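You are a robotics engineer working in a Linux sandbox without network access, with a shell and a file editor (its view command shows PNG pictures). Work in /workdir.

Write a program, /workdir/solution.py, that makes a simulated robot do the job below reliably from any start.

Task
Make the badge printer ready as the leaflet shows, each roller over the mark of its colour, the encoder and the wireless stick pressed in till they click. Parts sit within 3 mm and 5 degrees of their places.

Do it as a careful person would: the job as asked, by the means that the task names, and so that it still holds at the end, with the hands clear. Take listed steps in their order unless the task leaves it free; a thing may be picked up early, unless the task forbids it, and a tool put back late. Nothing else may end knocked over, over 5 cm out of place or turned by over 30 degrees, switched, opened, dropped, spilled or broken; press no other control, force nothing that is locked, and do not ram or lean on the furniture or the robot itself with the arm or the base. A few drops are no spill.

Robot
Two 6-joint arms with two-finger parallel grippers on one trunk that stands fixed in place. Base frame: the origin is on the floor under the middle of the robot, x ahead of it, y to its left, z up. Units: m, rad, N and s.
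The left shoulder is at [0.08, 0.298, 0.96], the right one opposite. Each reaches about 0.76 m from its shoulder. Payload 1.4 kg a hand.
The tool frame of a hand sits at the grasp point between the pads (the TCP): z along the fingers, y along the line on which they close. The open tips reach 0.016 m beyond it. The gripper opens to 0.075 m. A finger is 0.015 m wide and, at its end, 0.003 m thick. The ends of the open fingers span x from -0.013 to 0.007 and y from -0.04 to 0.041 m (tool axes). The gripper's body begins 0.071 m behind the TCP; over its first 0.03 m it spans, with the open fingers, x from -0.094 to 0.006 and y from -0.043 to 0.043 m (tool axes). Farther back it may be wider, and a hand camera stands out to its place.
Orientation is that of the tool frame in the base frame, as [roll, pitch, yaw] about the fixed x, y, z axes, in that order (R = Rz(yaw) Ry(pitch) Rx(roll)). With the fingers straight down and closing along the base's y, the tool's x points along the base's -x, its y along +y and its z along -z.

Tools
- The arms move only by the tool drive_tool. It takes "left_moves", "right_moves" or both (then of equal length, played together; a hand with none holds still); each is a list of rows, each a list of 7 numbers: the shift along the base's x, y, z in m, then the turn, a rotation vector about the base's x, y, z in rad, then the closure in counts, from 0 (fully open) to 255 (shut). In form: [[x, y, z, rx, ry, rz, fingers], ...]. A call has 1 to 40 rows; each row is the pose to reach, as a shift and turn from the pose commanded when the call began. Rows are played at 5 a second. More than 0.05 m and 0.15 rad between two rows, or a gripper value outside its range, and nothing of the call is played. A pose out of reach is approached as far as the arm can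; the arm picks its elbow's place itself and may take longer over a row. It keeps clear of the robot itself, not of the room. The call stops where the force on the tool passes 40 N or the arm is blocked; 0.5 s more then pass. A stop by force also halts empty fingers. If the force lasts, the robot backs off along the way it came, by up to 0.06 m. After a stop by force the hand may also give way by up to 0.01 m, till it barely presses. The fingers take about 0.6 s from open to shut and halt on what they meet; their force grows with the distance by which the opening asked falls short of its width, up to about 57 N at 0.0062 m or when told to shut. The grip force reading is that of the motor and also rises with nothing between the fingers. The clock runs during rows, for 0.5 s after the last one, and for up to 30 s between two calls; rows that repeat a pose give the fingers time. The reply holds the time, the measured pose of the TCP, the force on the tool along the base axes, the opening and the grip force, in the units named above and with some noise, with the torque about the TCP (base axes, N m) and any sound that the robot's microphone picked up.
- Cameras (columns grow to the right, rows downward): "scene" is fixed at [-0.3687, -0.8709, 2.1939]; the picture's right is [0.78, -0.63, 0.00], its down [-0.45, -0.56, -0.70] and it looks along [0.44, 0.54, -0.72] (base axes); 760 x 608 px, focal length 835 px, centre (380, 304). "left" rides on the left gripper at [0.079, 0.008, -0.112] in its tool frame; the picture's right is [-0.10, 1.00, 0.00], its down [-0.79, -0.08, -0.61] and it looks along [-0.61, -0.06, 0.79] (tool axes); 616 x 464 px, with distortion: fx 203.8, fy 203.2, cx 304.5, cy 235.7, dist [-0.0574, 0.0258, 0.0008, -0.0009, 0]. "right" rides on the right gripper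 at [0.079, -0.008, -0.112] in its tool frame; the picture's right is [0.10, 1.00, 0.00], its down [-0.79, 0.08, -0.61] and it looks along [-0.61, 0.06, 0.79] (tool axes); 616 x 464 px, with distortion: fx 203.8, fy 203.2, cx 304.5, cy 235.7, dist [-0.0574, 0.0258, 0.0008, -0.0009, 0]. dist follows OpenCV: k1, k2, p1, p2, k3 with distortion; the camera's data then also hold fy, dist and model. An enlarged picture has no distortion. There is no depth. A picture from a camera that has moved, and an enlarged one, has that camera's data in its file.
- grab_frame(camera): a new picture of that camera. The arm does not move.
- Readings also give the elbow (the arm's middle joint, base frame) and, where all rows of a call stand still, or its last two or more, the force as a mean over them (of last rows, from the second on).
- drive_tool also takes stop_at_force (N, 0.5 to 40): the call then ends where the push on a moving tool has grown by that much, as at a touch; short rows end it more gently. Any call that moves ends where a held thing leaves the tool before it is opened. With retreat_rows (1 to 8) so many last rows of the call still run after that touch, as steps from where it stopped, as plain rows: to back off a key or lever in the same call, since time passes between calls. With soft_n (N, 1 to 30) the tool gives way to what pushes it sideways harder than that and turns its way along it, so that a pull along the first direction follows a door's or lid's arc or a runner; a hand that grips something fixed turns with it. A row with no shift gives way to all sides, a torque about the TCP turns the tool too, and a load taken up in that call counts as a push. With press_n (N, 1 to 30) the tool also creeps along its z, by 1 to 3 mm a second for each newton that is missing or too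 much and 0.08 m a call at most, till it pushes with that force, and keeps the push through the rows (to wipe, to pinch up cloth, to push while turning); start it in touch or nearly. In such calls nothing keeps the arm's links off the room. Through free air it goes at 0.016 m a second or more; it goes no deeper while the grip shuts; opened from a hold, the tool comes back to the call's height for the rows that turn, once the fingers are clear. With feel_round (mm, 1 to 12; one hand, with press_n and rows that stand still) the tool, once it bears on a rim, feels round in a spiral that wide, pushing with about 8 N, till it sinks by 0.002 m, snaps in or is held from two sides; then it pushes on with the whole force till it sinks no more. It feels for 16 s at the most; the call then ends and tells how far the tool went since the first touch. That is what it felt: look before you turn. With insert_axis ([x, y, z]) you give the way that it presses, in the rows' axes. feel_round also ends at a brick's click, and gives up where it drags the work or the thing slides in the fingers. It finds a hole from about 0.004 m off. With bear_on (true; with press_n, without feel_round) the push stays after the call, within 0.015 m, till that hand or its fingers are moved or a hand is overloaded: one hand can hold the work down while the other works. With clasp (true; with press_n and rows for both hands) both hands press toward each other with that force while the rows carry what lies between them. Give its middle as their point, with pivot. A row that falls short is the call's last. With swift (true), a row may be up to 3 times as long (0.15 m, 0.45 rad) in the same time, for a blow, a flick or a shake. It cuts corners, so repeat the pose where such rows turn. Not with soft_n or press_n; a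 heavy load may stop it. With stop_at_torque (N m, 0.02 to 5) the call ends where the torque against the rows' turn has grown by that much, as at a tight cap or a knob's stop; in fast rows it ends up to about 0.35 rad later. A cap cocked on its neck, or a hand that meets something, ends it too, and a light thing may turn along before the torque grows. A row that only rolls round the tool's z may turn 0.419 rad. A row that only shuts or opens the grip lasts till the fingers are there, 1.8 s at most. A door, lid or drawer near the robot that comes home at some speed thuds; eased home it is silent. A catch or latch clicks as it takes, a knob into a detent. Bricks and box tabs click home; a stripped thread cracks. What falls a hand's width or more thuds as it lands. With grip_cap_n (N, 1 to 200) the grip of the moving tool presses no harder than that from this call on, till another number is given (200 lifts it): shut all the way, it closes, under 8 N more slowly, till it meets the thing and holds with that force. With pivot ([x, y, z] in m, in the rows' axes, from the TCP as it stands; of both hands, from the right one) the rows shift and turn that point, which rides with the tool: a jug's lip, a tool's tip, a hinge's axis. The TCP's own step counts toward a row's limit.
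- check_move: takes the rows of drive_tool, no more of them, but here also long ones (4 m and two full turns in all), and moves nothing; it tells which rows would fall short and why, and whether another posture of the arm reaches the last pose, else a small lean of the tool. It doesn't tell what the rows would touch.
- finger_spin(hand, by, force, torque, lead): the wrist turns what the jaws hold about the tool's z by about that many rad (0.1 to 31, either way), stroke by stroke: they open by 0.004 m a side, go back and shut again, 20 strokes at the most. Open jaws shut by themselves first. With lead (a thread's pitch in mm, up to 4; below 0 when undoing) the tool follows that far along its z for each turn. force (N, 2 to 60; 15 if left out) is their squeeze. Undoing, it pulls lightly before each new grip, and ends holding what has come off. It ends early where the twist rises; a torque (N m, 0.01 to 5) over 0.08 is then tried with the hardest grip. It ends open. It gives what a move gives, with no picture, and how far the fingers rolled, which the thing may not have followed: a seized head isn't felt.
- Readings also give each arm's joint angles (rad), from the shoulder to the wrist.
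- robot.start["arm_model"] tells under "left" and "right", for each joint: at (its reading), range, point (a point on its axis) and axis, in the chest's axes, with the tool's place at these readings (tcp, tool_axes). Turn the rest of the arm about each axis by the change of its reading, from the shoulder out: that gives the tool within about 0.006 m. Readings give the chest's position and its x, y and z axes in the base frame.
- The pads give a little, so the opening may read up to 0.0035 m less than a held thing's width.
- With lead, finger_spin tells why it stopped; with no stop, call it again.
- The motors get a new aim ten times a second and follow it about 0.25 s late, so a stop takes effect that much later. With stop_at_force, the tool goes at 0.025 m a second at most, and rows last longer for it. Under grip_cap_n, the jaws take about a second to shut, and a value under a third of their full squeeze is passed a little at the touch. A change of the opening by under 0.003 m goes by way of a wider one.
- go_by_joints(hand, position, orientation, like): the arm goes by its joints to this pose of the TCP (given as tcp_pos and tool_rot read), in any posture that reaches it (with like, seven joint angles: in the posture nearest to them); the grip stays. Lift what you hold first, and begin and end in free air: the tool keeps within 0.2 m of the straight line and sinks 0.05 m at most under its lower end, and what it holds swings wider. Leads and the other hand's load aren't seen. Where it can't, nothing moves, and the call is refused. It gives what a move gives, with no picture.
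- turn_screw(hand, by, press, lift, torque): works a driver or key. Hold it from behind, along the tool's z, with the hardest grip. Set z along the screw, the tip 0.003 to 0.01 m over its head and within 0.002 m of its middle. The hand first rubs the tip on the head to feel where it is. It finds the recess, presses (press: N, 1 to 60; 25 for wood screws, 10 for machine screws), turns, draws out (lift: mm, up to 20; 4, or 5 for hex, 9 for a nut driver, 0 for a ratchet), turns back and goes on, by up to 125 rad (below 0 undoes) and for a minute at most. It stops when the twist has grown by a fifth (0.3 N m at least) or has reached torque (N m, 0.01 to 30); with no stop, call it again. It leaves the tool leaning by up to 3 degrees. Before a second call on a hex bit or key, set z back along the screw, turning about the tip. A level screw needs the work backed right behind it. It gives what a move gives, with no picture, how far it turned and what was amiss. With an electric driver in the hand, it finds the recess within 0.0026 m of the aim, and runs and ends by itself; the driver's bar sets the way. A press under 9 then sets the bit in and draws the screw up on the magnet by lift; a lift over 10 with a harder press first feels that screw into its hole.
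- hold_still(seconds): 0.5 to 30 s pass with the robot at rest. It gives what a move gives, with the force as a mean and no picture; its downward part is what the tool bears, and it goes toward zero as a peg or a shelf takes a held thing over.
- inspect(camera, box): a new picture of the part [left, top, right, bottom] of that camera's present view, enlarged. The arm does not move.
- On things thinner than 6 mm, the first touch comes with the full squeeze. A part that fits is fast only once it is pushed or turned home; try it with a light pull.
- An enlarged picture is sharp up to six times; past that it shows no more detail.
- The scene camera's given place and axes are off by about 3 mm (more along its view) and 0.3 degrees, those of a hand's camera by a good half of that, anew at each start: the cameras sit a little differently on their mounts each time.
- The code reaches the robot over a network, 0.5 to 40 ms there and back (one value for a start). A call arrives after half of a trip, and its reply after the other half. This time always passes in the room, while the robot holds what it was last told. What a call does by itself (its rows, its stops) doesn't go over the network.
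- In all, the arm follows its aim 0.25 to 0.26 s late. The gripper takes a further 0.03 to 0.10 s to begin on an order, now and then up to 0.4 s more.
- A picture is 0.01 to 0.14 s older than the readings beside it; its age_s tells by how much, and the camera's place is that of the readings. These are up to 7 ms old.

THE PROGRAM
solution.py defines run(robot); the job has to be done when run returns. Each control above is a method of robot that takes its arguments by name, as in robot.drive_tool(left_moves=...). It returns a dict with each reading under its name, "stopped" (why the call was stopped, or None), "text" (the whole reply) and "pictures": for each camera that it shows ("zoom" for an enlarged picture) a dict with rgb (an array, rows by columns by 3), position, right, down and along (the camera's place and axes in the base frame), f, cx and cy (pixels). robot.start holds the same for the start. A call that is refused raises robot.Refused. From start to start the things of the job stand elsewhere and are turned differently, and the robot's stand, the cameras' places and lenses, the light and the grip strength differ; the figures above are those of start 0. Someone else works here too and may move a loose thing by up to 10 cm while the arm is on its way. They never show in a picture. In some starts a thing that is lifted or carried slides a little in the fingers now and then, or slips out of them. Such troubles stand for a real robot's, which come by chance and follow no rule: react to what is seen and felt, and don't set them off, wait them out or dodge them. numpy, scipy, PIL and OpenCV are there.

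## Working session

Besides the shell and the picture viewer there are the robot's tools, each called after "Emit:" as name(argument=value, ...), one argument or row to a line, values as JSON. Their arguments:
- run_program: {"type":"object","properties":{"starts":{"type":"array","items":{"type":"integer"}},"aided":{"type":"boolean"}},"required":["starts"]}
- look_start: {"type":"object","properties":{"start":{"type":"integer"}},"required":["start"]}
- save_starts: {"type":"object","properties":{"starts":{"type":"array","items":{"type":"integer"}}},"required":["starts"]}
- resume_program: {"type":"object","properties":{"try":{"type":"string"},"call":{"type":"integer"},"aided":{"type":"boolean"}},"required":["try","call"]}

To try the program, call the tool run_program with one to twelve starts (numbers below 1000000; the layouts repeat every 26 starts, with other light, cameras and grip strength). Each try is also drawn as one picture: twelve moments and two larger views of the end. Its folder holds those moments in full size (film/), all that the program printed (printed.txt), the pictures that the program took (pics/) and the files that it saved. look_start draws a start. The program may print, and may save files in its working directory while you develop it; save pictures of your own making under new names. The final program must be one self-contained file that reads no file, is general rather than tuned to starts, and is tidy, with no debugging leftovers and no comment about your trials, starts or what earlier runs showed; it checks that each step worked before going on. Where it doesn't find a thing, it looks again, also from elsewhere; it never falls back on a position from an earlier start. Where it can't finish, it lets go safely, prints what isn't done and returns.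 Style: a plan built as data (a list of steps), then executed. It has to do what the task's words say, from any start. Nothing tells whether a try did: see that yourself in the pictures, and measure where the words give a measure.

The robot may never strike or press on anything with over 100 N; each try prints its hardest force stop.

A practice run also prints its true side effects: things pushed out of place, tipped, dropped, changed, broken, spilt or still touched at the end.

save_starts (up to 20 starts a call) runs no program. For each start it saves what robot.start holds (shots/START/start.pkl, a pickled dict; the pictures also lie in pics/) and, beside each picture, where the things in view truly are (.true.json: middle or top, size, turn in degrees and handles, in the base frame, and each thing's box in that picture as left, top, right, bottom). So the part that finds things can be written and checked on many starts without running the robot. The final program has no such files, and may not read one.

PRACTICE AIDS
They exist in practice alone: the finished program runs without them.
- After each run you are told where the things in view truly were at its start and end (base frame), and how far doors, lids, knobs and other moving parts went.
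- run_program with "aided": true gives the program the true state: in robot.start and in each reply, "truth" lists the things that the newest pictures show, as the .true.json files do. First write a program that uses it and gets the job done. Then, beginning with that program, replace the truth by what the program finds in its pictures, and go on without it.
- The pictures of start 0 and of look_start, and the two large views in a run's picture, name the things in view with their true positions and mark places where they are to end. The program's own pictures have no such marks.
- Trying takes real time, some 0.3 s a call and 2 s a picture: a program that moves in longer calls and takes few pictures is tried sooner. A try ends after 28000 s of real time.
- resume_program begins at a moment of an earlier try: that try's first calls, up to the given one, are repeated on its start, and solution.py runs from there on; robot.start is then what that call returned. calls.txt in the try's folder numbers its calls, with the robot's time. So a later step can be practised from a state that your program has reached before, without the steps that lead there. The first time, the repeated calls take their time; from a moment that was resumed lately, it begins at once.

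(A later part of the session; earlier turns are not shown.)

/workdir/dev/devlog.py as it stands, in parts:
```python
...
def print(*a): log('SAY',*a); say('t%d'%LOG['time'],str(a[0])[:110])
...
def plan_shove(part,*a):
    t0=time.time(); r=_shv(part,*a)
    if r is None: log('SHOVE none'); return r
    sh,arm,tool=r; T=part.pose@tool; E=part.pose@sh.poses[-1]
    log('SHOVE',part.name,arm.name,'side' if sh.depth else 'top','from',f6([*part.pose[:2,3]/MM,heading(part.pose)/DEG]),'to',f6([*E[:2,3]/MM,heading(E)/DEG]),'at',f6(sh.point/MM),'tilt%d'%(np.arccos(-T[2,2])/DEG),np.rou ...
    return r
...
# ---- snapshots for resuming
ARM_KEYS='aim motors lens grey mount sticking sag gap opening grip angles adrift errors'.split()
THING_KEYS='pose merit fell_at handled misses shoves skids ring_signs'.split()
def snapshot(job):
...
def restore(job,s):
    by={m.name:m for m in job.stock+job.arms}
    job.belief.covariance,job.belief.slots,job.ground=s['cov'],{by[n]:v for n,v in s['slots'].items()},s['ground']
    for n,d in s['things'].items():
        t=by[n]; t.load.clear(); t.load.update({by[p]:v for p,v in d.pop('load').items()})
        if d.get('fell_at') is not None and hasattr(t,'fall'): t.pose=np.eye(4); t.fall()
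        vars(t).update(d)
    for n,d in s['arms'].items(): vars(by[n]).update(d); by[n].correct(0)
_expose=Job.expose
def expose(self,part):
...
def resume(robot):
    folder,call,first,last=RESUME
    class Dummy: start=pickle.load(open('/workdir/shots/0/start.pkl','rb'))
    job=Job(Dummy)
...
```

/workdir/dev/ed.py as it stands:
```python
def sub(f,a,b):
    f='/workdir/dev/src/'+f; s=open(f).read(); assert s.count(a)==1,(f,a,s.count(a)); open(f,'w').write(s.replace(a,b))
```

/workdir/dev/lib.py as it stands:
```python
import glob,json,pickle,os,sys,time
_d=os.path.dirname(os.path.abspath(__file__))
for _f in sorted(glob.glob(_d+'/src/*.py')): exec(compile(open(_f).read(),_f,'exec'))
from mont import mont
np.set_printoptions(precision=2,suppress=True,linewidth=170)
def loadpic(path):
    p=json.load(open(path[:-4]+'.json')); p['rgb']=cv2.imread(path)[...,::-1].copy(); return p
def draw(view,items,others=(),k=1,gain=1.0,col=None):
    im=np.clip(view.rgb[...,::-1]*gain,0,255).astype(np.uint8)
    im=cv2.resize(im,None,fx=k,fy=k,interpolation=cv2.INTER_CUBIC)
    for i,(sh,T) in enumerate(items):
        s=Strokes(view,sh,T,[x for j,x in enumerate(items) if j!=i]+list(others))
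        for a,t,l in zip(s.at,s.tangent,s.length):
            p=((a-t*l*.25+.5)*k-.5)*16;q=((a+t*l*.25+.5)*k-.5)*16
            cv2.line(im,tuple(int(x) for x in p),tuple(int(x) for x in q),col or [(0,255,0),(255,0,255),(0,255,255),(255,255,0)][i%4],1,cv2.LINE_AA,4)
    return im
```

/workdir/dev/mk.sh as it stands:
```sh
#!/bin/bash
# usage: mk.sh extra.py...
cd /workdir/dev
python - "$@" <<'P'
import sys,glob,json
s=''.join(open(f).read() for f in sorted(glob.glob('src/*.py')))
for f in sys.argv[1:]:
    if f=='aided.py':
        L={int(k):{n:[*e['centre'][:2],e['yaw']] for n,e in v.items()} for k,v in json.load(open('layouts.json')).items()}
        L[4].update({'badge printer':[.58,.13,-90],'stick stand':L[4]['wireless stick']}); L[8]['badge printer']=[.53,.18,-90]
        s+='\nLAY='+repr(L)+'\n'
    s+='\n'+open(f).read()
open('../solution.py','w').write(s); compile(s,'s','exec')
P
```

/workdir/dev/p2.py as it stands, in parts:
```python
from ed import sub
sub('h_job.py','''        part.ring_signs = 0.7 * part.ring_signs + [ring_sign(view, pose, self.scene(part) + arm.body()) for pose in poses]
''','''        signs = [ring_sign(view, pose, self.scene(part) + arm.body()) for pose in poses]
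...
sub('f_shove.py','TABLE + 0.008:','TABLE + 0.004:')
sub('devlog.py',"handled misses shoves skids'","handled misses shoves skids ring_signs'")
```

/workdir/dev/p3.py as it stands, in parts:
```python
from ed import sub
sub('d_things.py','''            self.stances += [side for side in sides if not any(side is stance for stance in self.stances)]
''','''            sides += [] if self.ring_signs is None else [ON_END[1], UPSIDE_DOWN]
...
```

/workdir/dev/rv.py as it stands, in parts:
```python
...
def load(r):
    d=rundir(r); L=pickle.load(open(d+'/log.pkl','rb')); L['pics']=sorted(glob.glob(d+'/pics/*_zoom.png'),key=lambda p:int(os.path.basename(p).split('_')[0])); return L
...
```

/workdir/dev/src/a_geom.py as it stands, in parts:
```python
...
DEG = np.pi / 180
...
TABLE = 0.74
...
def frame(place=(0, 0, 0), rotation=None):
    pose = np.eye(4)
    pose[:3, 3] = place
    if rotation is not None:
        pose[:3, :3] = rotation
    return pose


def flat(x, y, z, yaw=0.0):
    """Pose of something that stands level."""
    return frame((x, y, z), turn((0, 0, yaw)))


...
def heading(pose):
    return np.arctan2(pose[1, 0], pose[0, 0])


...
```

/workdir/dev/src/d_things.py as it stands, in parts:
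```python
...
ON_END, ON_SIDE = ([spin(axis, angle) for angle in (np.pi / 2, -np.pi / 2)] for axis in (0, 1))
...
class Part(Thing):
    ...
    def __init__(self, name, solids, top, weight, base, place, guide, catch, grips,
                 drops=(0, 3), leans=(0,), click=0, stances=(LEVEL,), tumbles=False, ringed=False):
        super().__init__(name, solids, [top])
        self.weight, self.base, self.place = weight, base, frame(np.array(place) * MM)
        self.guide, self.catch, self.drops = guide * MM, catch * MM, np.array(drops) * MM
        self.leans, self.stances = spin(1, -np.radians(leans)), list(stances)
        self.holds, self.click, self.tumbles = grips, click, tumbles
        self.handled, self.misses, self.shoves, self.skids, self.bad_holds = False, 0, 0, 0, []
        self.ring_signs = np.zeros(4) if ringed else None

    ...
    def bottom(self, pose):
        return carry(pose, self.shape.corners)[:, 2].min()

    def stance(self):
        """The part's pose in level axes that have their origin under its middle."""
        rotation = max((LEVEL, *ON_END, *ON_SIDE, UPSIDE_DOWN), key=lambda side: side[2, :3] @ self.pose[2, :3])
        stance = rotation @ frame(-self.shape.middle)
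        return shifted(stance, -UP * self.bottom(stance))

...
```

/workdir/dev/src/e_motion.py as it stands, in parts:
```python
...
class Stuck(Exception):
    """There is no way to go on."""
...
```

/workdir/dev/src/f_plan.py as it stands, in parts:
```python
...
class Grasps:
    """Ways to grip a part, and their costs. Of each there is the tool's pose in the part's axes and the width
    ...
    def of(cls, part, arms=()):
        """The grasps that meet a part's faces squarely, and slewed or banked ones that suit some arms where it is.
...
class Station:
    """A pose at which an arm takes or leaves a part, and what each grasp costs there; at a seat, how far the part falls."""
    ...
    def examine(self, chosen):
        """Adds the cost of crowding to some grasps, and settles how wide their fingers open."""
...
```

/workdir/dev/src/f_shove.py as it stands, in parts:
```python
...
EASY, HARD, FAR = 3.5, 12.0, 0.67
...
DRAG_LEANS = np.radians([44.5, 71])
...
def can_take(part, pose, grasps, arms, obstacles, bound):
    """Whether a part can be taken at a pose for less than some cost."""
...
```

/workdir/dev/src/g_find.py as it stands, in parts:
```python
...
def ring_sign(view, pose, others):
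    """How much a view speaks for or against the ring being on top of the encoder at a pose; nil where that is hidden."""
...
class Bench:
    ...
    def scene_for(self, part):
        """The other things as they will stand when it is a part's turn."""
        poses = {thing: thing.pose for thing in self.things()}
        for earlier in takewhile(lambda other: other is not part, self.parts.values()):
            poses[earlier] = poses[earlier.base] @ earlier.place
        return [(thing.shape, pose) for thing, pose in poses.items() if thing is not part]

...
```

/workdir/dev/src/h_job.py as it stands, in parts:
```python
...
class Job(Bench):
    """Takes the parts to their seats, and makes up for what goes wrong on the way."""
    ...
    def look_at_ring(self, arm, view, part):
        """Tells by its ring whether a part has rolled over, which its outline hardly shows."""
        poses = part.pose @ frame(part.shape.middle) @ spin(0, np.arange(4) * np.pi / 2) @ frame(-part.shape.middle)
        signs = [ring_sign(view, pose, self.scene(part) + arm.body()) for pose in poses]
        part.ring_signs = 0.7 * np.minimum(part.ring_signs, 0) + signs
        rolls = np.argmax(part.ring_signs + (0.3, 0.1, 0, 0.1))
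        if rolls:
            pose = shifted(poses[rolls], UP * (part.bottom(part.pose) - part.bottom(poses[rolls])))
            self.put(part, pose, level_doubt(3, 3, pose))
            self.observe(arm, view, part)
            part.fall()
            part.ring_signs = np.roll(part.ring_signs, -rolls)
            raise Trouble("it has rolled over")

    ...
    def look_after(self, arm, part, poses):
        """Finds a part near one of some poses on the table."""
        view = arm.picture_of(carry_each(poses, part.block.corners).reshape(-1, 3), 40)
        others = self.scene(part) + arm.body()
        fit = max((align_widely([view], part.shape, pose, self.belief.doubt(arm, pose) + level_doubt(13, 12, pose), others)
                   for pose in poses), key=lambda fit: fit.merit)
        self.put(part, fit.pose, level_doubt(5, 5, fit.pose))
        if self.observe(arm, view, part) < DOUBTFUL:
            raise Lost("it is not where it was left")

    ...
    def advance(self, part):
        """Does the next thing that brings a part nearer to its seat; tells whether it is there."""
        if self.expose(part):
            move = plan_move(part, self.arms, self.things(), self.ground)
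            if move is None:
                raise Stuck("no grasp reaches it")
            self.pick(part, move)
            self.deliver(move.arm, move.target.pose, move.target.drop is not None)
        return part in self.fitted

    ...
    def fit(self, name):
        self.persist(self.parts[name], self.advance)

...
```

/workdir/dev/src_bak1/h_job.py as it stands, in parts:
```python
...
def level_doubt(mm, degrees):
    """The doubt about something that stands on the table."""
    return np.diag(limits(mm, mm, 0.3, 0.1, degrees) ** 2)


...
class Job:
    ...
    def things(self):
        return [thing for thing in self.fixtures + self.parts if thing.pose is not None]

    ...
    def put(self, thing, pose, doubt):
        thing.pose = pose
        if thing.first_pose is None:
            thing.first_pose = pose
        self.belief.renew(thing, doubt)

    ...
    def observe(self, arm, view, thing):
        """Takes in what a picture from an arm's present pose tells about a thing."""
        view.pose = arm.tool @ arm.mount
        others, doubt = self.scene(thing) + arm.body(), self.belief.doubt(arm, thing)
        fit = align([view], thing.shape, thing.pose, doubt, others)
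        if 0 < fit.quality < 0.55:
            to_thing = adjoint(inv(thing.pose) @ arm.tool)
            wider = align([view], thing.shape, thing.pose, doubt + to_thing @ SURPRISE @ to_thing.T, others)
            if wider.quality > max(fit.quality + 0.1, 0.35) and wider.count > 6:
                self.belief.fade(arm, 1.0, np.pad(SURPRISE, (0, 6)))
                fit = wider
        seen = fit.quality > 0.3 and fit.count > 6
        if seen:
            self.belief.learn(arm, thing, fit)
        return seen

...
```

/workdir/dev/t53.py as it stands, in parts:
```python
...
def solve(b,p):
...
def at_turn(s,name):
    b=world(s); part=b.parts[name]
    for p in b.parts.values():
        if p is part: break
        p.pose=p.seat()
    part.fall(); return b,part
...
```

View /workdir/dev/ov.png

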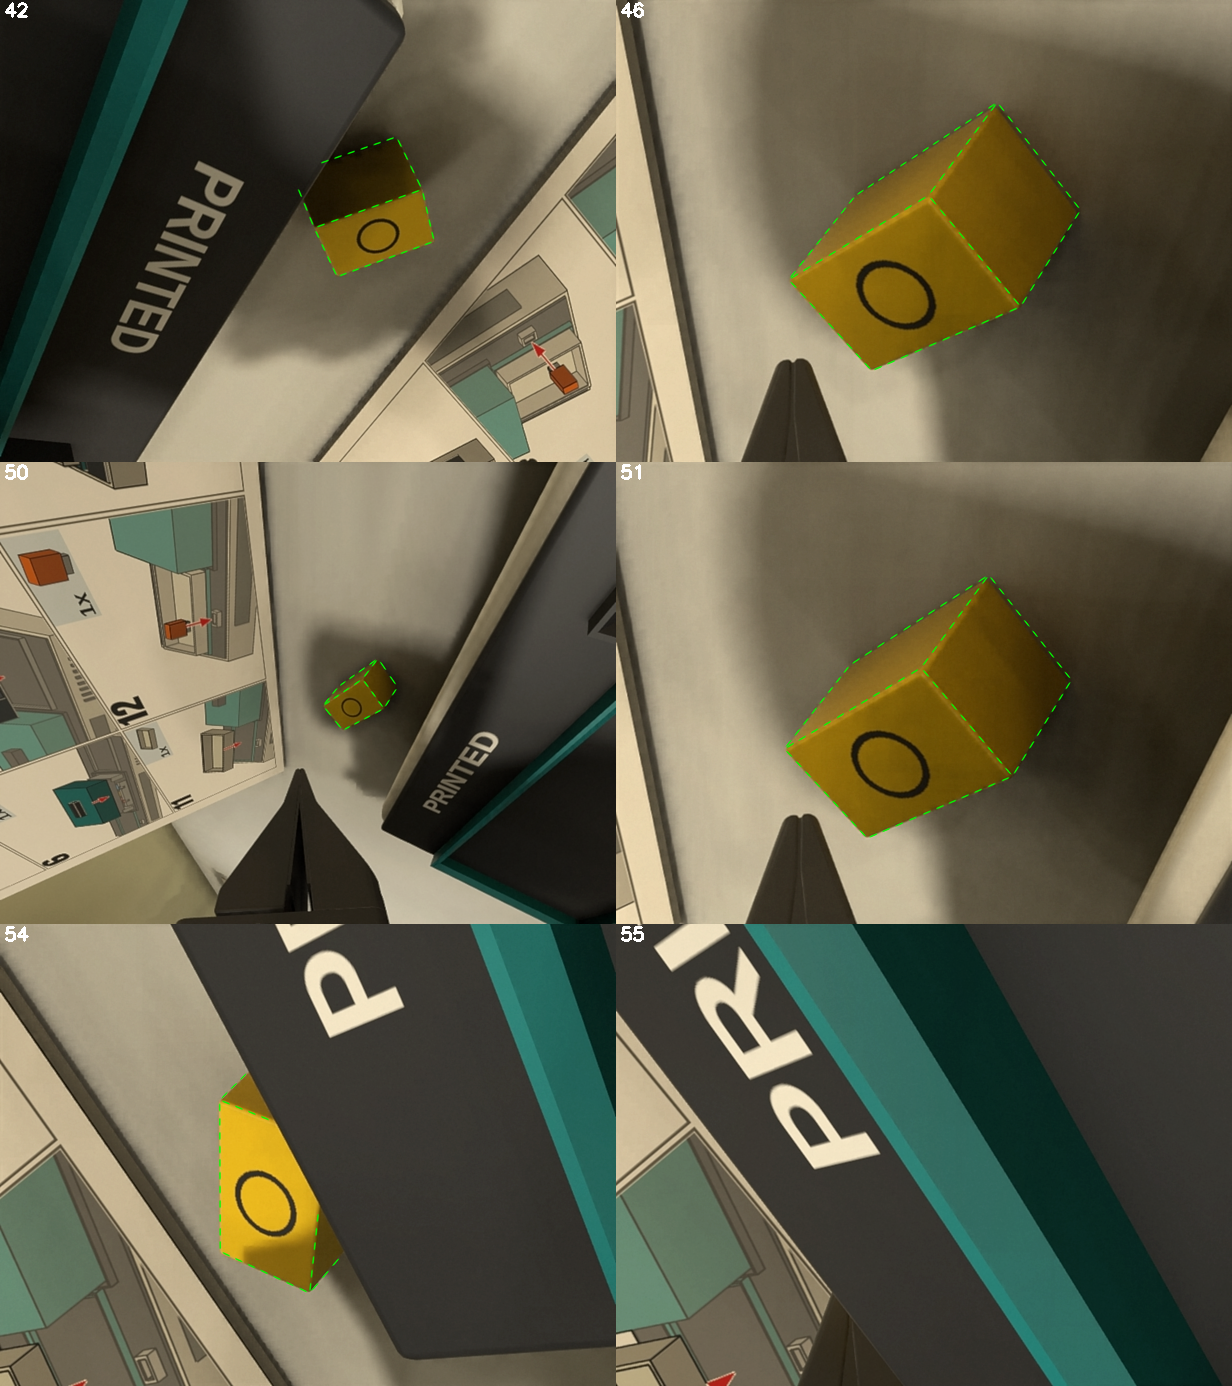

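```bash
cd /workdir/dev; python - <<'E'
from ed import sub
sub('h_job.py','''        signs = [ring_sign(''','''        view.pose = arm.tool @ arm.mount
        signs = [ring_sign(''')
E
cat > t74.py <<'E'
from t53 import *
def rescue(b,part):
    later=b.scene_for(part); o=''
    for k in range(8):
        bound=min(EASY+.5+k/2,HARD) if k else HARD
        if any(can_take(part,part.pose,Grasps.of(part,a),b.arms,later,bound) for a in ((),b.arms)): break
        for lean in DRAG_LEANS:
            r=plan_shove(part,b.arms,b.things(),b.ground,later,lean)
            if r: break
        if r is None: o+='noshove '; break
        o+='S%s '%('side' if r[0].depth else 'top'); part.pose=part.pose@r[0].poses[-1]
    return o+str(np.round(part.pose[:2,3],3))+solve(b,part)
if __name__=='__main__':
  S=ON_END[int(sys.argv[1])]
  for x,y,a in [(.629,.453,61),(.675,.445,45),(.69,.40,50),(.69,.36,50)]:
    b,p=at_turn(11,'encoder'); p.pose=flat(x,y,TABLE-p.bottom(S),a*DEG)@S@frame((0,0,-.01)); t0=time.time()
    print(x,y,a,rescue(b,p),'%.0fs'%(time.time()-t0),flush=True)
E
(timeout 400 python t74.py 0 > o1.txt 2>&1 &) ; timeout 400 python t74.py 1 > o2.txt 2>&1; sleep 5; cat o1.txt o2.txt
```

```text
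0.629 0.453 61 [0.62 0.46]L3.7 w30 t45d/b48>t45d/b90 up1 + R9.1 w20 t50d/b114>t40u/b78 up0 + L2.8 w18 t35u/b51>t55d/b100 up2 22s 22s
0.629 0.453 61 [0.64 0.45]L6.4 w30 t50d/b58>t40u/b52 up2 + L1.7 w18 t25d/b50>t25d/b57 up2 8s 8s
0.675 0.445 45 [0.68 0.44]L10.8 w32 t50d/b27>t40u/b52 up2 skew + L1.7 w18 t25d/b50>t25d/b57 up2 6s 7s
0.69 0.4 50 Stop [0.67 0.46]L8.9 w33 t50d/b38>t40u/b52 up2 skew + L1.7 w18 t25d/b50>t25d/b57 up2 6s 10s
0.69 0.36 50 Stop Stop [0.68 0.45]L8.9 w33 t50d/b38>t40u/b52 up2 skew + L1.7 w18 t25d/b50>t25d/b57 up2 7s 19s
```

```bash
cd /workdir/dev; sleep 200; cat o1.txt; cat > t75.py <<'E'
from rv import *
L=load('037_start141'); print(L['snaps'].keys())
class Dummy: start=pickle.load(open('/workdir/shots/0/start.pkl','rb'))
src=open('devlog.py').read(); exec(src[src.index('ARM_KEYS'):src.index('_expose=')])
job=Job(Dummy); restore(job,L['snaps'][max(L['snaps'])]); p=job.parts['encoder']; print(np.round(p.pose,3))
g=Grasps.of(p); later=job.scene_for(p); st=Station(job.arms[0],p,g,p.pose,later,True); st.examine(np.arange(len(g.costs))); print(np.sort(g.costs+st.costs)[:5], p.bottom(p.pose))
E
python t75.py
```

```text
0.629 0.453 61 [0.62 0.46]L3.7 w30 t45d/b48>t45d/b90 up1 + R9.1 w20 t50d/b114>t40u/b78 up0 + L2.8 w18 t35u/b51>t55d/b100 up2 22s 22s
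0.675 0.445 45 Stop [0.6  0.47]L3.2 w30 t25u/b30>t25u/b70 up1 + L8.7 w30 t50d/b137>t40u/b98 up2 + L1.5 w18 t20d/b112>t20d/b46 up2 30s 32s
0.69 0.4 50 Stop Stop [0.59 0.48]L2.5 w30 t25u/b37>t25u/b50 up1 + R8.1 w30 t50d/b134>t40u/b103 up2 + L1.5 w18 t20d/b61>t20d/b46 up2 24s 28s
0.69 0.36 50 Stop Stop [0.66 0.46]L6.9 w34 t50d/b32>t50d/b119 up1 skew + L12.6 w20 t50d/b131>t40u/b103 up0 + L4.0 w18 t25u/b61>t65d/b109 up2 24s 31s
dict_keys([26, 45, 48, 65, 69, 75, 91, 107, 120, 140, 163, 165])
[[ 0.51  0.    0.86  0.64]
 [ 0.86 -0.   -0.51  0.45]
 [-0.    1.   -0.01  0.74]
 [ 0.    0.    0.    1.  ]]
[inf inf inf inf inf] 0.7346228654206186
```

```bash
cd /workdir/dev; cat > p4.py <<'E'
from ed import sub
sub('h_job.py','''        self.put(part, fit.pose, level_doubt(5, 5, fit.pose))
''','''        level = fit.pose @ inv(part.stance())
        pose = flat(*level[:2, 3], TABLE, heading(level)) @ part.stance()
        self.put(part, pose, level_doubt(5, 5, pose))
''')
sub('h_job.py','''            if move is None:
                raise Stuck("no grasp reaches it")
''','''            if move is None:
                part.refusals += 1
                raise (Lost if part.refusals < 3 else Stuck)("no grasp reaches it")
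''')
sub('d_things.py','''        self.handled, self.misses, self.shoves, self.skids, self.bad_holds = False, 0, 0, 0, []
''','''        self.misses = self.shoves = self.skids = self.refusals = 0
        self.handled, self.bad_holds = False, []
''')
E
python p4.py; sed -i "s/skids ring_signs'/skids refusals ring_signs'/" devlog.py; ./mk.sh devlog.py
```

```text
(no output)
```

Emit:
run_program(
  starts=[167,38,39,31,46,47],
)

```text
start 167: the program ran to its end; ended at 1241 s after 598 calls; force stops 0; side effects: none; picture: runs/038_start167/film.png
truly, at the start (base frame, m): feed roller middle [0.439, 0.416, 0.757], turned -97.0 degrees; cleaning roller middle [0.445, 0.464, 0.757], turned -97.0 degrees; ribbon cassette middle [0.42, 0.267, 0.754], turned -31.0 degrees; printer hood middle [0.406, 0.604, 0.78], turned -121.0 degrees; card hopper middle [0.431, -0.27, 0.766], turned -169.0 degrees; blank card stack middle [0.594, -0.031, 0.75], turned -3.0 degrees; card weight middle [0.597, -0.149, 0.75], turned 60.0 degrees; hopper lid middle [0.382, 0.046, 0.751], turned 42.0 degrees; card catcher middle [0.419, -0.144, 0.754], turned 55.0 degrees; card encoder middle [0.686, 0.33, 0.75], turned -39.0 degrees; wireless stick middle [0.408, 0.171, 0.769], turned -85.0 degrees; stick stand middle [0.408, 0.171, 0.749], turned -85.0 degrees; badge printer middle [0.58, 0.23, 0.79], turned -90.0 degrees; roller rest middle [0.442, 0.44, 0.752], turned -97.0 degrees
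truly, at the end (base frame, m): feed roller middle [0.581, 0.256, 0.815], turned -90.0 degrees; cleaning roller middle [0.581, 0.204, 0.815], turned -90.0 degrees; ribbon cassette middle [0.58, 0.23, 0.843], turned -90.0 degrees; printer hood middle [0.58, 0.23, 0.842], turned -90.0 degrees; card hopper middle [0.58, 0.098, 0.828], turned -90.0 degrees; blank card stack middle [0.579, 0.098, 0.816], turned 90.0 degrees; card weight middle [0.58, 0.099, 0.836], turned 91.0 degrees; hopper lid middle [0.58, 0.098, 0.859], turned 90.0 degrees; card catcher middle [0.581, 0.36, 0.816], turned 90.0 degrees; wireless stick middle [0.53, 0.36, 0.821], turned -88.0 degrees; roller rest middle [0.443, 0.44, 0.752], turned -97.0 degrees; stick stand middle [0.408, 0.171, 0.749], turned -85.0 degrees
t932 wireless stick: it is not where it was
t964 wireless stick: it is not where it was
t995 wireless stick: it is not where it was
t1027 wireless stick: it is not where it was
t1058 wireless stick: it is not where it was
t1236 The printer is ready.

start 38: the program ran to its end; ended at 866 s after 411 calls; force stops 0; side effects: none; picture: runs/038_start38/film.png
truly, at the start (base frame, m): feed roller middle [0.414, 0.094, 0.757], turned -110.0 degrees; cleaning roller middle [0.43, 0.139, 0.757], turned -110.0 degrees; ribbon cassette middle [0.49, 0.377, 0.754], turned -169.0 degrees; printer hood middle [0.745, 0.381, 0.78], turned -174.0 degrees; card hopper middle [0.531, -0.241, 0.766], turned -179.0 degrees; blank card stack middle [0.413, -0.221, 0.75], turned -17.0 degrees; card weight middle [0.717, -0.205, 0.75], turned 140.0 degrees; hopper lid middle [0.361, -0.11, 0.751], turned 53.0 degrees; card catcher middle [0.606, -0.364, 0.754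], turned 17.0 degrees; card encoder middle [0.534, 0.256, 0.75], turned -89.0 degrees; wireless stick middle [0.456, -0.043, 0.769], turned -102.0 degrees; roller rest middle [0.422, 0.116, 0.752], turned -110.0 degrees
truly, at the end (base frame, m): feed roller middle [0.58, 0.056, 0.815], turned -90.0 degrees; cleaning roller middle [0.581, 0.003, 0.815], turned -90.0 degrees; ribbon cassette middle [0.58, 0.03, 0.843], turned 90.0 degrees; printer hood middle [0.58, 0.03, 0.842], turned 90.0 degrees; card hopper middle [0.58, -0.101, 0.828], turned -89.0 degrees; blank card stack middle [0.58, -0.102, 0.816], turned 91.0 degrees; card weight middle [0.58, -0.1, 0.836], turned 93.0 degrees; hopper lid middle [0.58, -0.101, 0.859], turned 90.0 degrees; card catcher middle [0.581, 0.159, 0.816], turned -90.0 degrees; wireless stick middle [0.531, 0.16, 0.821], turned -91.0 degrees
t560 card weight: it slipped out of the fingers
t859 The printer is ready.

start 39: the program ran to its end; ended at 702 s after 325 calls; force stops 0; side effects: none; picture: runs/038_start39/film.png
truly, at the start (base frame, m): feed roller middle [0.328, 0.251, 0.757], turned -97.0 degrees; cleaning roller middle [0.334, 0.298, 0.757], turned -97.0 degrees; ribbon cassette middle [0.477, 0.435, 0.754], turned -167.0 degrees; printer hood middle [0.711, 0.541, 0.78], turned -104.0 degrees; card hopper middle [0.393, -0.238, 0.766], turned -125.0 degrees; blank card stack middle [0.545, -0.128, 0.75], turned -44.0 degrees; card weight middle [0.402, -0.09, 0.75], turned -79.0 degrees; hopper lid middle [0.39, 0.026, 0.751], turned -166.0 degrees; card catcher middle [0.584, -0.31, 0.754], turned -39.0 degrees; card encoder middle [0.301, 0.083, 0.75], turned -65.0 degrees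; wireless stick middle [0.422, 0.128, 0.769], turned -104.0 degrees; roller rest middle [0.331, 0.274, 0.752], turned -97.0 degrees; stick stand middle [0.422, 0.128, 0.749], turned -104.0 degrees; badge printer middle [0.53, 0.18, 0.79], turned -90.0 degrees
truly, at the end (base frame, m): feed roller middle [0.531, 0.206, 0.815], turned -90.0 degrees; cleaning roller middle [0.53, 0.154, 0.815], turned -90.0 degrees; ribbon cassette middle [0.531, 0.179, 0.843], turned -90.0 degrees; printer hood middle [0.531, 0.179, 0.842], turned -90.0 degrees; card hopper middle [0.53, 0.048, 0.828], turned -90.0 degrees; blank card stack middle [0.53, 0.049, 0.816], turned -90.0 degrees; card weight middle [0.532, 0.048, 0.836], turned -90.0 degrees; hopper lid middle [0.531, 0.049, 0.859], turned -90.0 degrees; card catcher middle [0.531, 0.309, 0.816], turned -90.0 degrees; card encoder middle [0.53, 0.18, 0.812], turned 91.0 degrees; wireless stick middle [0.482, 0.31, 0.821], turned -91.0 degrees; roller rest middle [0.332, 0.274, 0.752], turned -98.0 degrees
t691 The printer is ready.

start 31: the program ran to its end; ended at 791 s after 340 calls; force stops 0; side effects: none; picture: runs/038_start31/film.png
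truly, at the start (base frame, m): feed roller middle [0.427, 0.216, 0.757], turned -116.0 degrees; cleaning roller middle [0.447, 0.26, 0.757], turned -116.0 degrees; ribbon cassette middle [0.481, 0.457, 0.754], turned -160.0 degrees; printer hood middle [0.736, 0.515, 0.78], turned -63.0 degrees; card hopper middle [0.619, -0.129, 0.766], turned -85.0 degrees; blank card stack middle [0.497, -0.166, 0.75], turned 49.0 degrees; card weight middle [0.529, -0.285, 0.75], turned -87.0 degrees; hopper lid middle [0.442, -0.017, 0.751], turned -132.0 degrees; card catcher middle [0.759, -0.286, 0.754], turned -168.0 degrees; card encoder middle [0.348, 0.041, 0.75], turned -115.0 degrees; wireless stick middle [0.404, 0.11, 0.769], turned -118.0 degrees; roller rest middle [0.437, 0.237, 0.752], turned -116.0 degrees
truly, at the end (base frame, m): feed roller middle [0.581, 0.156, 0.815], turned -90.0 degrees; cleaning roller middle [0.581, 0.104, 0.815], turned -90.0 degrees; ribbon cassette middle [0.58, 0.13, 0.843], turned 90.0 degrees; printer hood middle [0.581, 0.129, 0.842], turned -90.0 degrees; card hopper middle [0.581, -0.002, 0.828], turned -90.0 degrees; blank card stack middle [0.581, -0.003, 0.816], turned 90.0 degrees; card weight middle [0.582, 0.0, 0.836], turned -90.0 degrees; hopper lid middle [0.58, -0.002, 0.859], turned -90.0 degrees; card catcher middle [0.581, 0.259, 0.816], turned 90.0 degrees; card encoder middle [0.58, 0.13, 0.812], turned -90.0 degrees; wireless stick middle [0.531, 0.259, 0.821], turned 89.0 degrees; roller rest middle [0.438, 0.238, 0.752], turned -116.0 degrees
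t377 card stack: it slipped out of the fingers
t785 The printer is ready.

start 46: the program ran to its end; ended at 862 s after 403 calls; force stops 0; side effects: none; picture: runs/038_start46/film.png
truly, at the start (base frame, m): feed roller middle [0.384, 0.319, 0.757], turned -56.0 degrees; cleaning roller middle [0.358, 0.359, 0.757], turned -56.0 degrees; ribbon cassette middle [0.369, 0.52, 0.754], turned 114.0 degrees; printer hood middle [0.555, 0.646, 0.78], turned -153.0 degrees; card hopper middle [0.407, -0.239, 0.766], turned 148.0 degrees; blank card stack middle [0.603, -0.07, 0.75], turned 10.0 degrees; card weight middle [0.419, -0.088, 0.75], turned 163.0 degrees; hopper lid middle [0.307, 0.144, 0.751], turned 101.0 degrees; card catcher middle [0.649, -0.225, 0.754], turned -35.0 degrees; card encoder middle [0.422, 0.004, 0.75], turned 134.0 degrees; wireless stick middle [0.421, 0.101, 0.769], turned -110.0 degrees; stick stand middle [0.421, 0.101, 0.749], turned -110.0 degrees; roller rest middle [0.371, 0.339, 0.752], turned -56.0 degrees; badge printer middle [0.53, 0.23, 0.79], turned -90.0 degrees
truly, at the end (base frame, m): feed roller middle [0.53, 0.255, 0.815], turned -90.0 degrees; cleaning roller middle [0.53, 0.204, 0.815], turned -90.0 degrees; ribbon cassette middle [0.53, 0.23, 0.843], turned 90.0 degrees; printer hood middle [0.53, 0.23, 0.842], turned -90.0 degrees; card hopper middle [0.53, 0.099, 0.828], turned 90.0 degrees; blank card stack middle [0.531, 0.099, 0.816], turned -90.0 degrees; card weight middle [0.532, 0.099, 0.836], turned -90.0 degrees; hopper lid middle [0.53, 0.099, 0.859], turned -90.0 degrees; card catcher middle [0.53, 0.36, 0.816], turned 90.0 degrees; card encoder middle [0.53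, 0.23, 0.812], turned 89.0 degrees; wireless stick middle [0.481, 0.36, 0.821], turned -89.0 degrees; roller rest middle [0.37, 0.34, 0.752], turned -57.0 degrees; badge printer middle [0.53, 0.23, 0.79], turned -90.0 degrees
t851 The printer is ready.

start 47: the program ran to its end; ended at 828 s after 372 calls; force stops 0; side effects: none; picture: runs/038_start47/film.png
truly, at the start (base frame, m): feed roller middle [0.498, 0.133, 0.757], turned -97.0 degrees; cleaning roller middle [0.504, 0.18, 0.757], turned -97.0 degrees; ribbon cassette middle [0.552, 0.349, 0.754], turned -110.0 degrees; printer hood middle [0.75, 0.368, 0.78], turned 98.0 degrees; card hopper middle [0.619, -0.377, 0.766], turned -77.0 degrees; blank card stack middle [0.484, -0.288, 0.75], turned 118.0 degrees; card weight middle [0.408, -0.117, 0.75], turned 96.0 degrees; hopper lid middle [0.489, -0.414, 0.751], turned -180.0 degrees; card catcher middle [0.728, -0.323, 0.754], turned -7.0 degrees; card encoder middle [0.401, 0.08, 0.75], turned 73.0 degrees; wireless stick middle [0.478, -0.009, 0.769], turned -102.0 degrees; stick stand middle [0.478, -0.009, 0.749], turned -102.0 degrees; badge printer middle [0.63, -0.02, 0.79], turned -90.0 degrees; roller rest middle [0.501, 0.156, 0.752], turned -97.0 degrees
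truly, at the end (base frame, m): feed roller middle [0.63, 0.006, 0.815], turned -90.0 degrees; cleaning roller middle [0.631, -0.046, 0.815], turned -90.0 degrees; ribbon cassette middle [0.63, -0.021, 0.843], turned -90.0 degrees; printer hood middle [0.63, -0.02, 0.842], turned 90.0 degrees; card hopper middle [0.631, -0.151, 0.828], turned -90.0 degrees; blank card stack middle [0.631, -0.15, 0.816], turned 90.0 degrees; card weight middle [0.632, -0.15, 0.836], turned 90.0 degrees; hopper lid middle [0.631, -0.151, 0.859], turned -90.0 degrees; card catcher middle [0.631, 0.109, 0.816], turned -90.0 degrees; card encoder middle [0.63, -0.02, 0.812], turned 89.0 degrees; wireless stick middle [0.58, 0.11, 0.821], turned -89.0 degrees
t821 The printer is ready.
```

```bash
cd /workdir/dev; f=../runs/038_start167/log.txt; grep -a "^SHOVE\|^PLAN\|^SAY\|^RELEASE" $f | cut -c1-190; n=$(grep -an "^PLAN wireless" $f | head -1 | cut -d: -f1); sed -n "$n,\$p" $f | grep -a "stick\|SAY\|WIDE" | grep -av "^ROUND\|^FOUND" | head -50 | cut -c1-170
```

```text
SHOVE encoder left top from [695.5 308.7 49.6] to [701.0 338.2 49.3] at [-10.0 -4.0 20.0] tilt32 [  3.  70.  33.  48.  -8. -76.] c26 12s
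SHOVED [700.5 328.1 50.3]
SHOVE encoder left top from [700.5 328.1 50.3] to [712.3 397.1 50.3] at [0.0 0.0 20.0] tilt36 [  3.  69.  38.  45. -19. -91.] c40 9s
SHOVED [710.6 384.6 48.8]
SHOVE encoder left top from [710.6 384.6 48.8] to [688.5 450.7 46.2] at [-10.0 -4.0 20.0] tilt36 [ 8. 73. 28. 49. 16. 90.] c52 3s
SHOVED [710.5 387.9 48.6]
SHOVE encoder left top from [710.5 387.9 48.6] to [658.3 433.5 52.5] at [10.0 -4.0 20.0] tilt44 [ 9. 76. 26. 39.  9. 41.] c67 3s
SHOVED [705.8 392.8 48.8]
SHOVE encoder left top from [705.8 392.8 48.8] to [683.7 458.9 46.2] at [-10.0 -4.0 20.0] tilt40 [ 8. 73. 30. 41.  8. 41.] c79 3s
SHOVED [705.5 392.9 48.7]
SHOVE encoder left top from [705.5 392.9 48.7] to [653.3 438.4 52.6] at [10.0 -4.0 20.0] tilt36 [ 16.  79.  21.  48.  11. -95.] c93 3s
SHOVED [702.5 394.6 48.8]
SHOVE encoder left top from [702.5 394.6 48.8] to [680.3 460.7 46.2] at [-10.0 -4.0 20.0] tilt32 [ 11.  75.  24.  53.  -8. -76.] c107 6s
SHOVED [702.3 397.6 48.6]
SHOVE encoder left top from [702.3 397.6 48.6] to [650.1 443.2 52.5] at [10.0 -4.0 20.0] tilt44 [ 17.  78.  23.  40.  13. -49.] c123 3s
SHOVED [655.7 442.2 53.6]
PLAN feed roller left cost0.5 w22 gap 39 tilt25d q[ 18  33 100  27   9  24] -> tilt25d q[-5 51 53 54 -4 -4] to [590.0 244.1 811.4]  c136 0.3s
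RELEASE cost0.4 gap29 drop0.003 at[590.0 244.1 -1.5] wanted [590.0 244.1 -1.5]
PLAN cleaning roller left cost0.6 w16 gap 34 tilt25d q[24 38 93 31 11 29] -> tilt25d q[-11  53  49  56  -6 -10] to [588.6 192.1 814.3]  c162 0.3s
RELEASE cost0.5 gap17 drop0.0 at[588.5 192.2 -1.5] wanted [588.6 192.1 -1.5]
PLAN encoder left cost6.1 w30 gap 48 tilt55d q[24 70 42 35 43 44] -> tilt55d q[ 12  49  82  37 -55 -71] to [478.1 506.9 740.0]  c185 3.2s
RELEASE cost1.0 gap37 dropNone at[478.1 506.9 180.0] wanted [478.1 506.9 180.0]
PLAN encoder left cost1.2 w18 gap 36 tilt25d q[29 44 81 36 10 26] -> tilt25d q[-8 51 52 55 -5 -7] to [589.0 218.1 801.6]  c202 0.5s
RELEASE cost0.5 gap20 drop0.0 at[589.0 218.2 178.6] wanted [589.0 218.1 178.6]
PLAN ribbon cassette left cost2.0 w29 gap 47 tilt25d q[ -7  25 113  33 -23 -63] -> tilt25d q[-3 49 49 60 -2 -2] to [589.0 218.0 828.6]  c223 0.9s
RELEASE cost0.7 gap38 drop0.003 at[589.1 218.0 -1.4] wanted [589.0 218.0 -1.4]
PLAN hood left cost0.4 w56 gap 74 tilt30d q[45 46 64 66 27 75] -> tilt30d q[-9 44 55 55 -5 -7] to [589.0 218.1 798.8]  c245 1.0s
RELEASE cost0.4 gap64 drop0.0 at[589.0 218.1 178.5] wanted [589.0 218.1 178.6]
PLAN hopper right cost2.7 w2 gap 19 tilt45d q[ 19  29 105  50  40 103] -> tilt45d q[39 60 37 41 23 31] to [585.7 87.1 798.3]  c278 0.3s
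RELEASE cost1.4 gap11 drop0.0 at[585.8 87.1 178.6] wanted [585.7 87.1 178.5]
PLAN card stack right cost6.2 w54 gap 72 tilt40d q[30 59 57 25 17 28] -> tilt50u q[ 45  63  59  53  46 -90] to [528.1 -93.1 783.0] STAND c300 41.7s
RELEASE cost1.3 gap62 dropNone at[528.1 -93.1 -135.0] wanted [528.1 -93.1 -135.0]
PLAN card stack right cost2.6 w54 gap 72 tilt15u q[ 36  56  53  64  11 -99] -> tilt75d q[ 24  65  44   8 -65 -28] to [584.7 86.8 843.6]  c318 1.9s
RELEASE cost2.5 gap62 drop0.042 at[584.7 86.8 178.4] wanted [584.7 86.8 178.4]
PLAN card weight right cost3.6 w28 gap 46 tilt55d q[25 52 78  7 39 41] -> tilt55d q[44 62 37 31 32 31] to [584.7 86.4 827.9]  c350 0.8s
RELEASE cost2.1 gap36 drop0.006 at[584.7 86.4 178.5] wanted [584.7 86.4 178.5]
PLAN hopper lid left cost1.0 w36 gap 54 tilt35d q[-36  30 111   7   6  11] -> tilt35d q[-24  49  49  52 -14 -19] to [584.9 86.3 845.0]  c375 0.4s
RELEASE cost0.4 gap44 drop0.0 at[585.0 86.3 178.4] wanted [584.9 86.3 178.4]
PLAN catcher left cost1.1 w3 gap 20 tilt30d q[-47  60  51  43  -7 -10] -> tilt30d q[11 49 58 46  4 11] to [591.3 347.5 799.7]  c404 0.4s
RELEASE cost0.2 gap11 drop0.0 at[591.2 347.4 178.5] wanted [591.3 347.5 178.5]
PLAN wireless stick left cost0.1 w18 gap 36 tilt15d q[-21  32  94  43  -8 -25] -> tilt15d q[ 6 49 52 67  0  7] to [543.1 348.6 799.9]  c429 0.2s
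SAY wireless stick: it is not where it was
PLAN wireless stick left cost0.1 w18 gap 36 tilt15d q[-20  32  95  42  -7 -24] -> tilt15d q[ 7 50 52 67  0  7] to [543.1 348.4 800.1]  c444 0.2s
SAY wireless stick: it is not where it was
PLAN wireless stick left cost0.1 w18 gap 36 tilt15d q[-20  32  95  42  -7 -23] -> tilt15d q[ 7 50 52 67  1  7] to [543.1 348.4 800.2]  c460 0.2s
SAY wireless stick: it is not where it was
PLAN wireless stick left cost0.1 w18 gap 36 tilt15d q[-20  32  95  42  -7 -23] -> tilt15d q[ 7 50 52 67  1  7] to [543.0 348.3 800.3]  c476 0.2s
SAY wireless stick: it is not where it was
PLAN wireless stick left cost0.1 w18 gap 36 tilt15d q[-20  32  95  42  -7 -23] -> tilt15d q[ 7 50 52 67  1  7] to [543.0 348.3 800.4]  c492 0.2s
SAY wireless stick: it is not where it was
PLAN wireless stick left cost0.1 w18 gap 36 tilt15d q[-20  32  95  42  -7 -23] -> tilt15d q[ 7 50 52 67  1  7] to [542.9 348.3 800.4]  c508 0.2s
RELEASE cost0.1 gap26 drop0.0 at[542.8 348.3 -1.5] wanted [542.9 348.3 -1.5]
SAY The printer is ready.
PLAN wireless stick left cost0.1 w18 gap 36 tilt15d q[-21  32  94  43  -8 -25] -> tilt15d q[ 6 49 52 67  0  7] to [543.1 348.6 799.9]  c429 0.2s
    pic155 stick stand q0.27 n34 d[-0.9 0.9 -0.6 0.1 0.0 -0.5] sd[1.3 1.5 1.1 0.3 0.3 1.5]
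    pic155 stick stand q0.27 n34 d[-1.1 0.9 -0.2 0.2 -0.2 -0.4] sd[3.9 4.0 3.7 0.7 0.7 1.6]
    pic156 stick stand q0.44 n16 d[-0.8 0.9 -0.6 0.1 0.1 -0.1] sd[1.3 1.5 1.1 0.3 0.3 1.5]
    pic156 stick stand q0.46 n17 d[-0.6 1.0 -1.0 0.1 -0.0 -0.0] sd[3.9 4.0 3.7 0.7 0.7 1.6]
SAY wireless stick: it is not where it was
    pic161 stick stand q0.75 n27 d[0.7 1.3 -0.6 0.0 -0.0 1.0] sd[0.6 0.8 0.6 0.2 0.2 2.2]
PLAN wireless stick left cost0.1 w18 gap 36 tilt15d q[-20  32  95  42  -7 -24] -> tilt15d q[ 7 50 52 67  0  7] to [543.1 348.4 800.1]  c444 0.2s
    pic165 stick stand q0.30 n37 d[-2.0 -1.8 -0.7 -0.1 0.2 0.1] sd[1.3 1.5 1.1 0.3 0.3 1.5]
    pic165 stick stand q0.29 n36 d[-2.2 -1.7 -0.3 0.1 0.0 0.0] sd[3.9 4.0 3.7 0.7 0.7 1.7]
    pic166 stick stand q0.43 n16 d[-1.8 -1.4 -0.7 -0.1 0.1 0.1] sd[1.3 1.5 1.1 0.3 0.3 1.5]
    pic166 stick stand q0.42 n16 d[-1.7 -1.6 -0.9 -0.0 0.0 0.2] sd[3.9 4.0 3.7 0.7 0.7 1.7]
SAY wireless stick: it is not where it was
    pic171 stick stand q0.74 n25 d[0.5 1.1 -0.5 0.0 -0.0 1.3] sd[0.6 0.8 0.6 0.2 0.2 2.0]
PLAN wireless stick left cost0.1 w18 gap 36 tilt15d q[-20  32  95  42  -7 -23] -> tilt15d q[ 7 50 52 67  1  7] to [543.1 348.4 800.2]  c460 0.2s
    pic175 stick stand q0.29 n36 d[-1.4 -2.3 -0.5 -0.2 0.1 1.4] sd[1.3 1.5 1.1 0.3 0.3 1.5]
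    pic175 stick stand q0.29 n36 d[-1.8 -2.2 0.2 0.0 -0.1 1.1] sd[3.9 4.0 3.7 0.7 0.7 1.6]
    pic176 stick stand q0.49 n18 d[-1.3 -2.1 -0.5 -0.1 0.1 0.0] sd[1.3 1.5 1.1 0.3 0.3 1.5]
    pic176 stick stand q0.51 n19 d[-1.2 -2.2 -0.9 0.0 -0.0 0.1] sd[3.9 4.0 3.7 0.7 0.7 1.6]
SAY wireless stick: it is not where it was
    pic181 stick stand q0.74 n25 d[0.6 1.0 -0.4 0.0 -0.0 1.4] sd[0.6 0.8 0.6 0.2 0.2 2.0]
PLAN wireless stick left cost0.1 w18 gap 36 tilt15d q[-20  32  95  42  -7 -23] -> tilt15d q[ 7 50 52 67  1  7] to [543.0 348.3 800.3]  c476 0.2s
    pic185 stick stand q0.28 n36 d[-2.0 -1.9 -0.1 -0.1 0.1 0.5] sd[1.3 1.5 1.1 0.3 0.3 1.5]
    pic185 stick stand q0.28 n36 d[-2.3 -1.8 0.7 0.0 -0.2 0.8] sd[3.9 4.0 3.7 0.7 0.7 1.6]
    pic186 stick stand q0.44 n16 d[-1.5 -1.8 -0.7 -0.1 0.1 0.4] sd[1.3 1.5 1.1 0.3 0.3 1.5]
    pic186 stick stand q0.46 n17 d[-1.4 -1.9 -1.1 -0.1 0.0 0.2] sd[3.9 4.0 3.7 0.7 0.7 1.6]
SAY wireless stick: it is not where it was
    pic191 stick stand q0.75 n26 d[0.5 1.0 -0.4 0.0 -0.0 1.4] sd[0.6 0.8 0.6 0.2 0.2 2.3]
PLAN wireless stick left cost0.1 w18 gap 36 tilt15d q[-20  32  95  42  -7 -23] -> tilt15d q[ 7 50 52 67  1  7] to [543.0 348.3 800.4]  c492 0.2s
    pic195 stick stand q0.28 n36 d[-1.8 -1.6 0.0 -0.0 0.1 0.5] sd[1.3 1.5 1.1 0.3 0.3 1.6]
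    pic195 stick stand q0.32 n46 d[-2.1 -1.5 0.8 0.6 -0.2 0.6] sd[3.9 4.0 3.7 0.7 0.7 1.7]
    pic196 stick stand q0.50 n19 d[-1.3 -1.6 -0.5 -0.1 0.1 0.0] sd[1.3 1.5 1.1 0.3 0.3 1.6]
    pic196 stick stand q0.49 n18 d[-1.1 -1.7 -0.9 -0.1 -0.0 0.1] sd[3.9 4.0 3.7 0.7 0.7 1.7]
SAY wireless stick: it is not where it was
    pic201 stick stand q0.76 n26 d[0.5 0.9 -0.4 -0.0 -0.0 1.3] sd[0.6 0.8 0.6 0.2 0.2 2.1]
PLAN wireless stick left cost0.1 w18 gap 36 tilt15d q[-20  32  95  42  -7 -23] -> tilt15d q[ 7 50 52 67  1  7] to [542.9 348.3 800.4]  c508 0.2s
    pic205 stick stand q0.32 n46 d[-1.6 -1.0 -0.0 -0.1 0.1 1.3] sd[1.3 1.5 1.1 0.3 0.3 1.5]
    pic205 stick stand q0.31 n44 d[-1.8 -1.0 0.7 -0.1 -0.2 1.2] sd[3.9 4.0 3.7 0.7 0.7 1.6]
    pic205 wireless stick q0.48 n13 d[-0.2 -0.6 0.1 -0.0 0.1 -0.1] sd[1.0 1.0 0.5 0.2 0.2 1.0]
    pic206 stick stand q0.51 n21 d[0.1 -0.0 0.0 -0.0 -0.0 0.0] sd[0.3 0.2 0.4 0.2 0.2 0.3]
    pic206 stick stand q0.51 n21 d[0.6 -0.1 -0.6 0.0 -0.1 0.0] sd[3.7 3.7 3.5 0.6 0.6 0.7]
    pic207 stick stand q0.36 n50 d[-0.3 -1.0 -0.4 -0.1 -0.0 -0.2] sd[0.8 0.9 0.7 0.2 0.2 0.3]
    pic207 stick stand q0.39 n54 d[0.3 -1.2 -1.6 -0.4 0.6 -0.2] sd[3.7 3.7 3.6 0.6 0.6 0.7]
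    pic207 wireless stick q0.53 n17 d[0.0 -0.0 -0.1 -0.0 -0.1 -0.0] sd[0.4 0.3 0.5 0.2 0.2 0.8]
    pic208 wireless stick q0.50 n16 d[1.9 0.1 -0.5 0.6 -2.4 0.4] sd[1.8 1.0 1.5 1.2 2.0 1.2]
    pic208 wireless stick q0.50 n16 d[3.6 0.0 -3.7 0.4 1.8 0.3] sd[5.3 1.0 4.0 1.2 7.0 1.2]
    pic208 wireless stick q0.59 n18 d[4.3 0.1 -4.7 1.0 2.7 1.0] sd[9.1 2.9 7.0 5.0 12.0 5.0]
    pic209 wireless stick q0.37 n8 d[-0.0 -0.0 0.0 -0.0 0.1 0.0] sd[0.4 0.2 0.3 0.3 0.5 0.3]
    pic209 wireless stick q0.54 n11 d[-1.4 0.0 0.4 0.1 4.8 -0.1] sd[5.3 1.0 4.0 1.2 7.0 1.2]
    pic209 wireless stick q0.54 n11 d[-1.2 0.0 0.0 0.1 5.2 0.1] sd[9.2 2.9 7.0 5.0 12.0 5.0]
```

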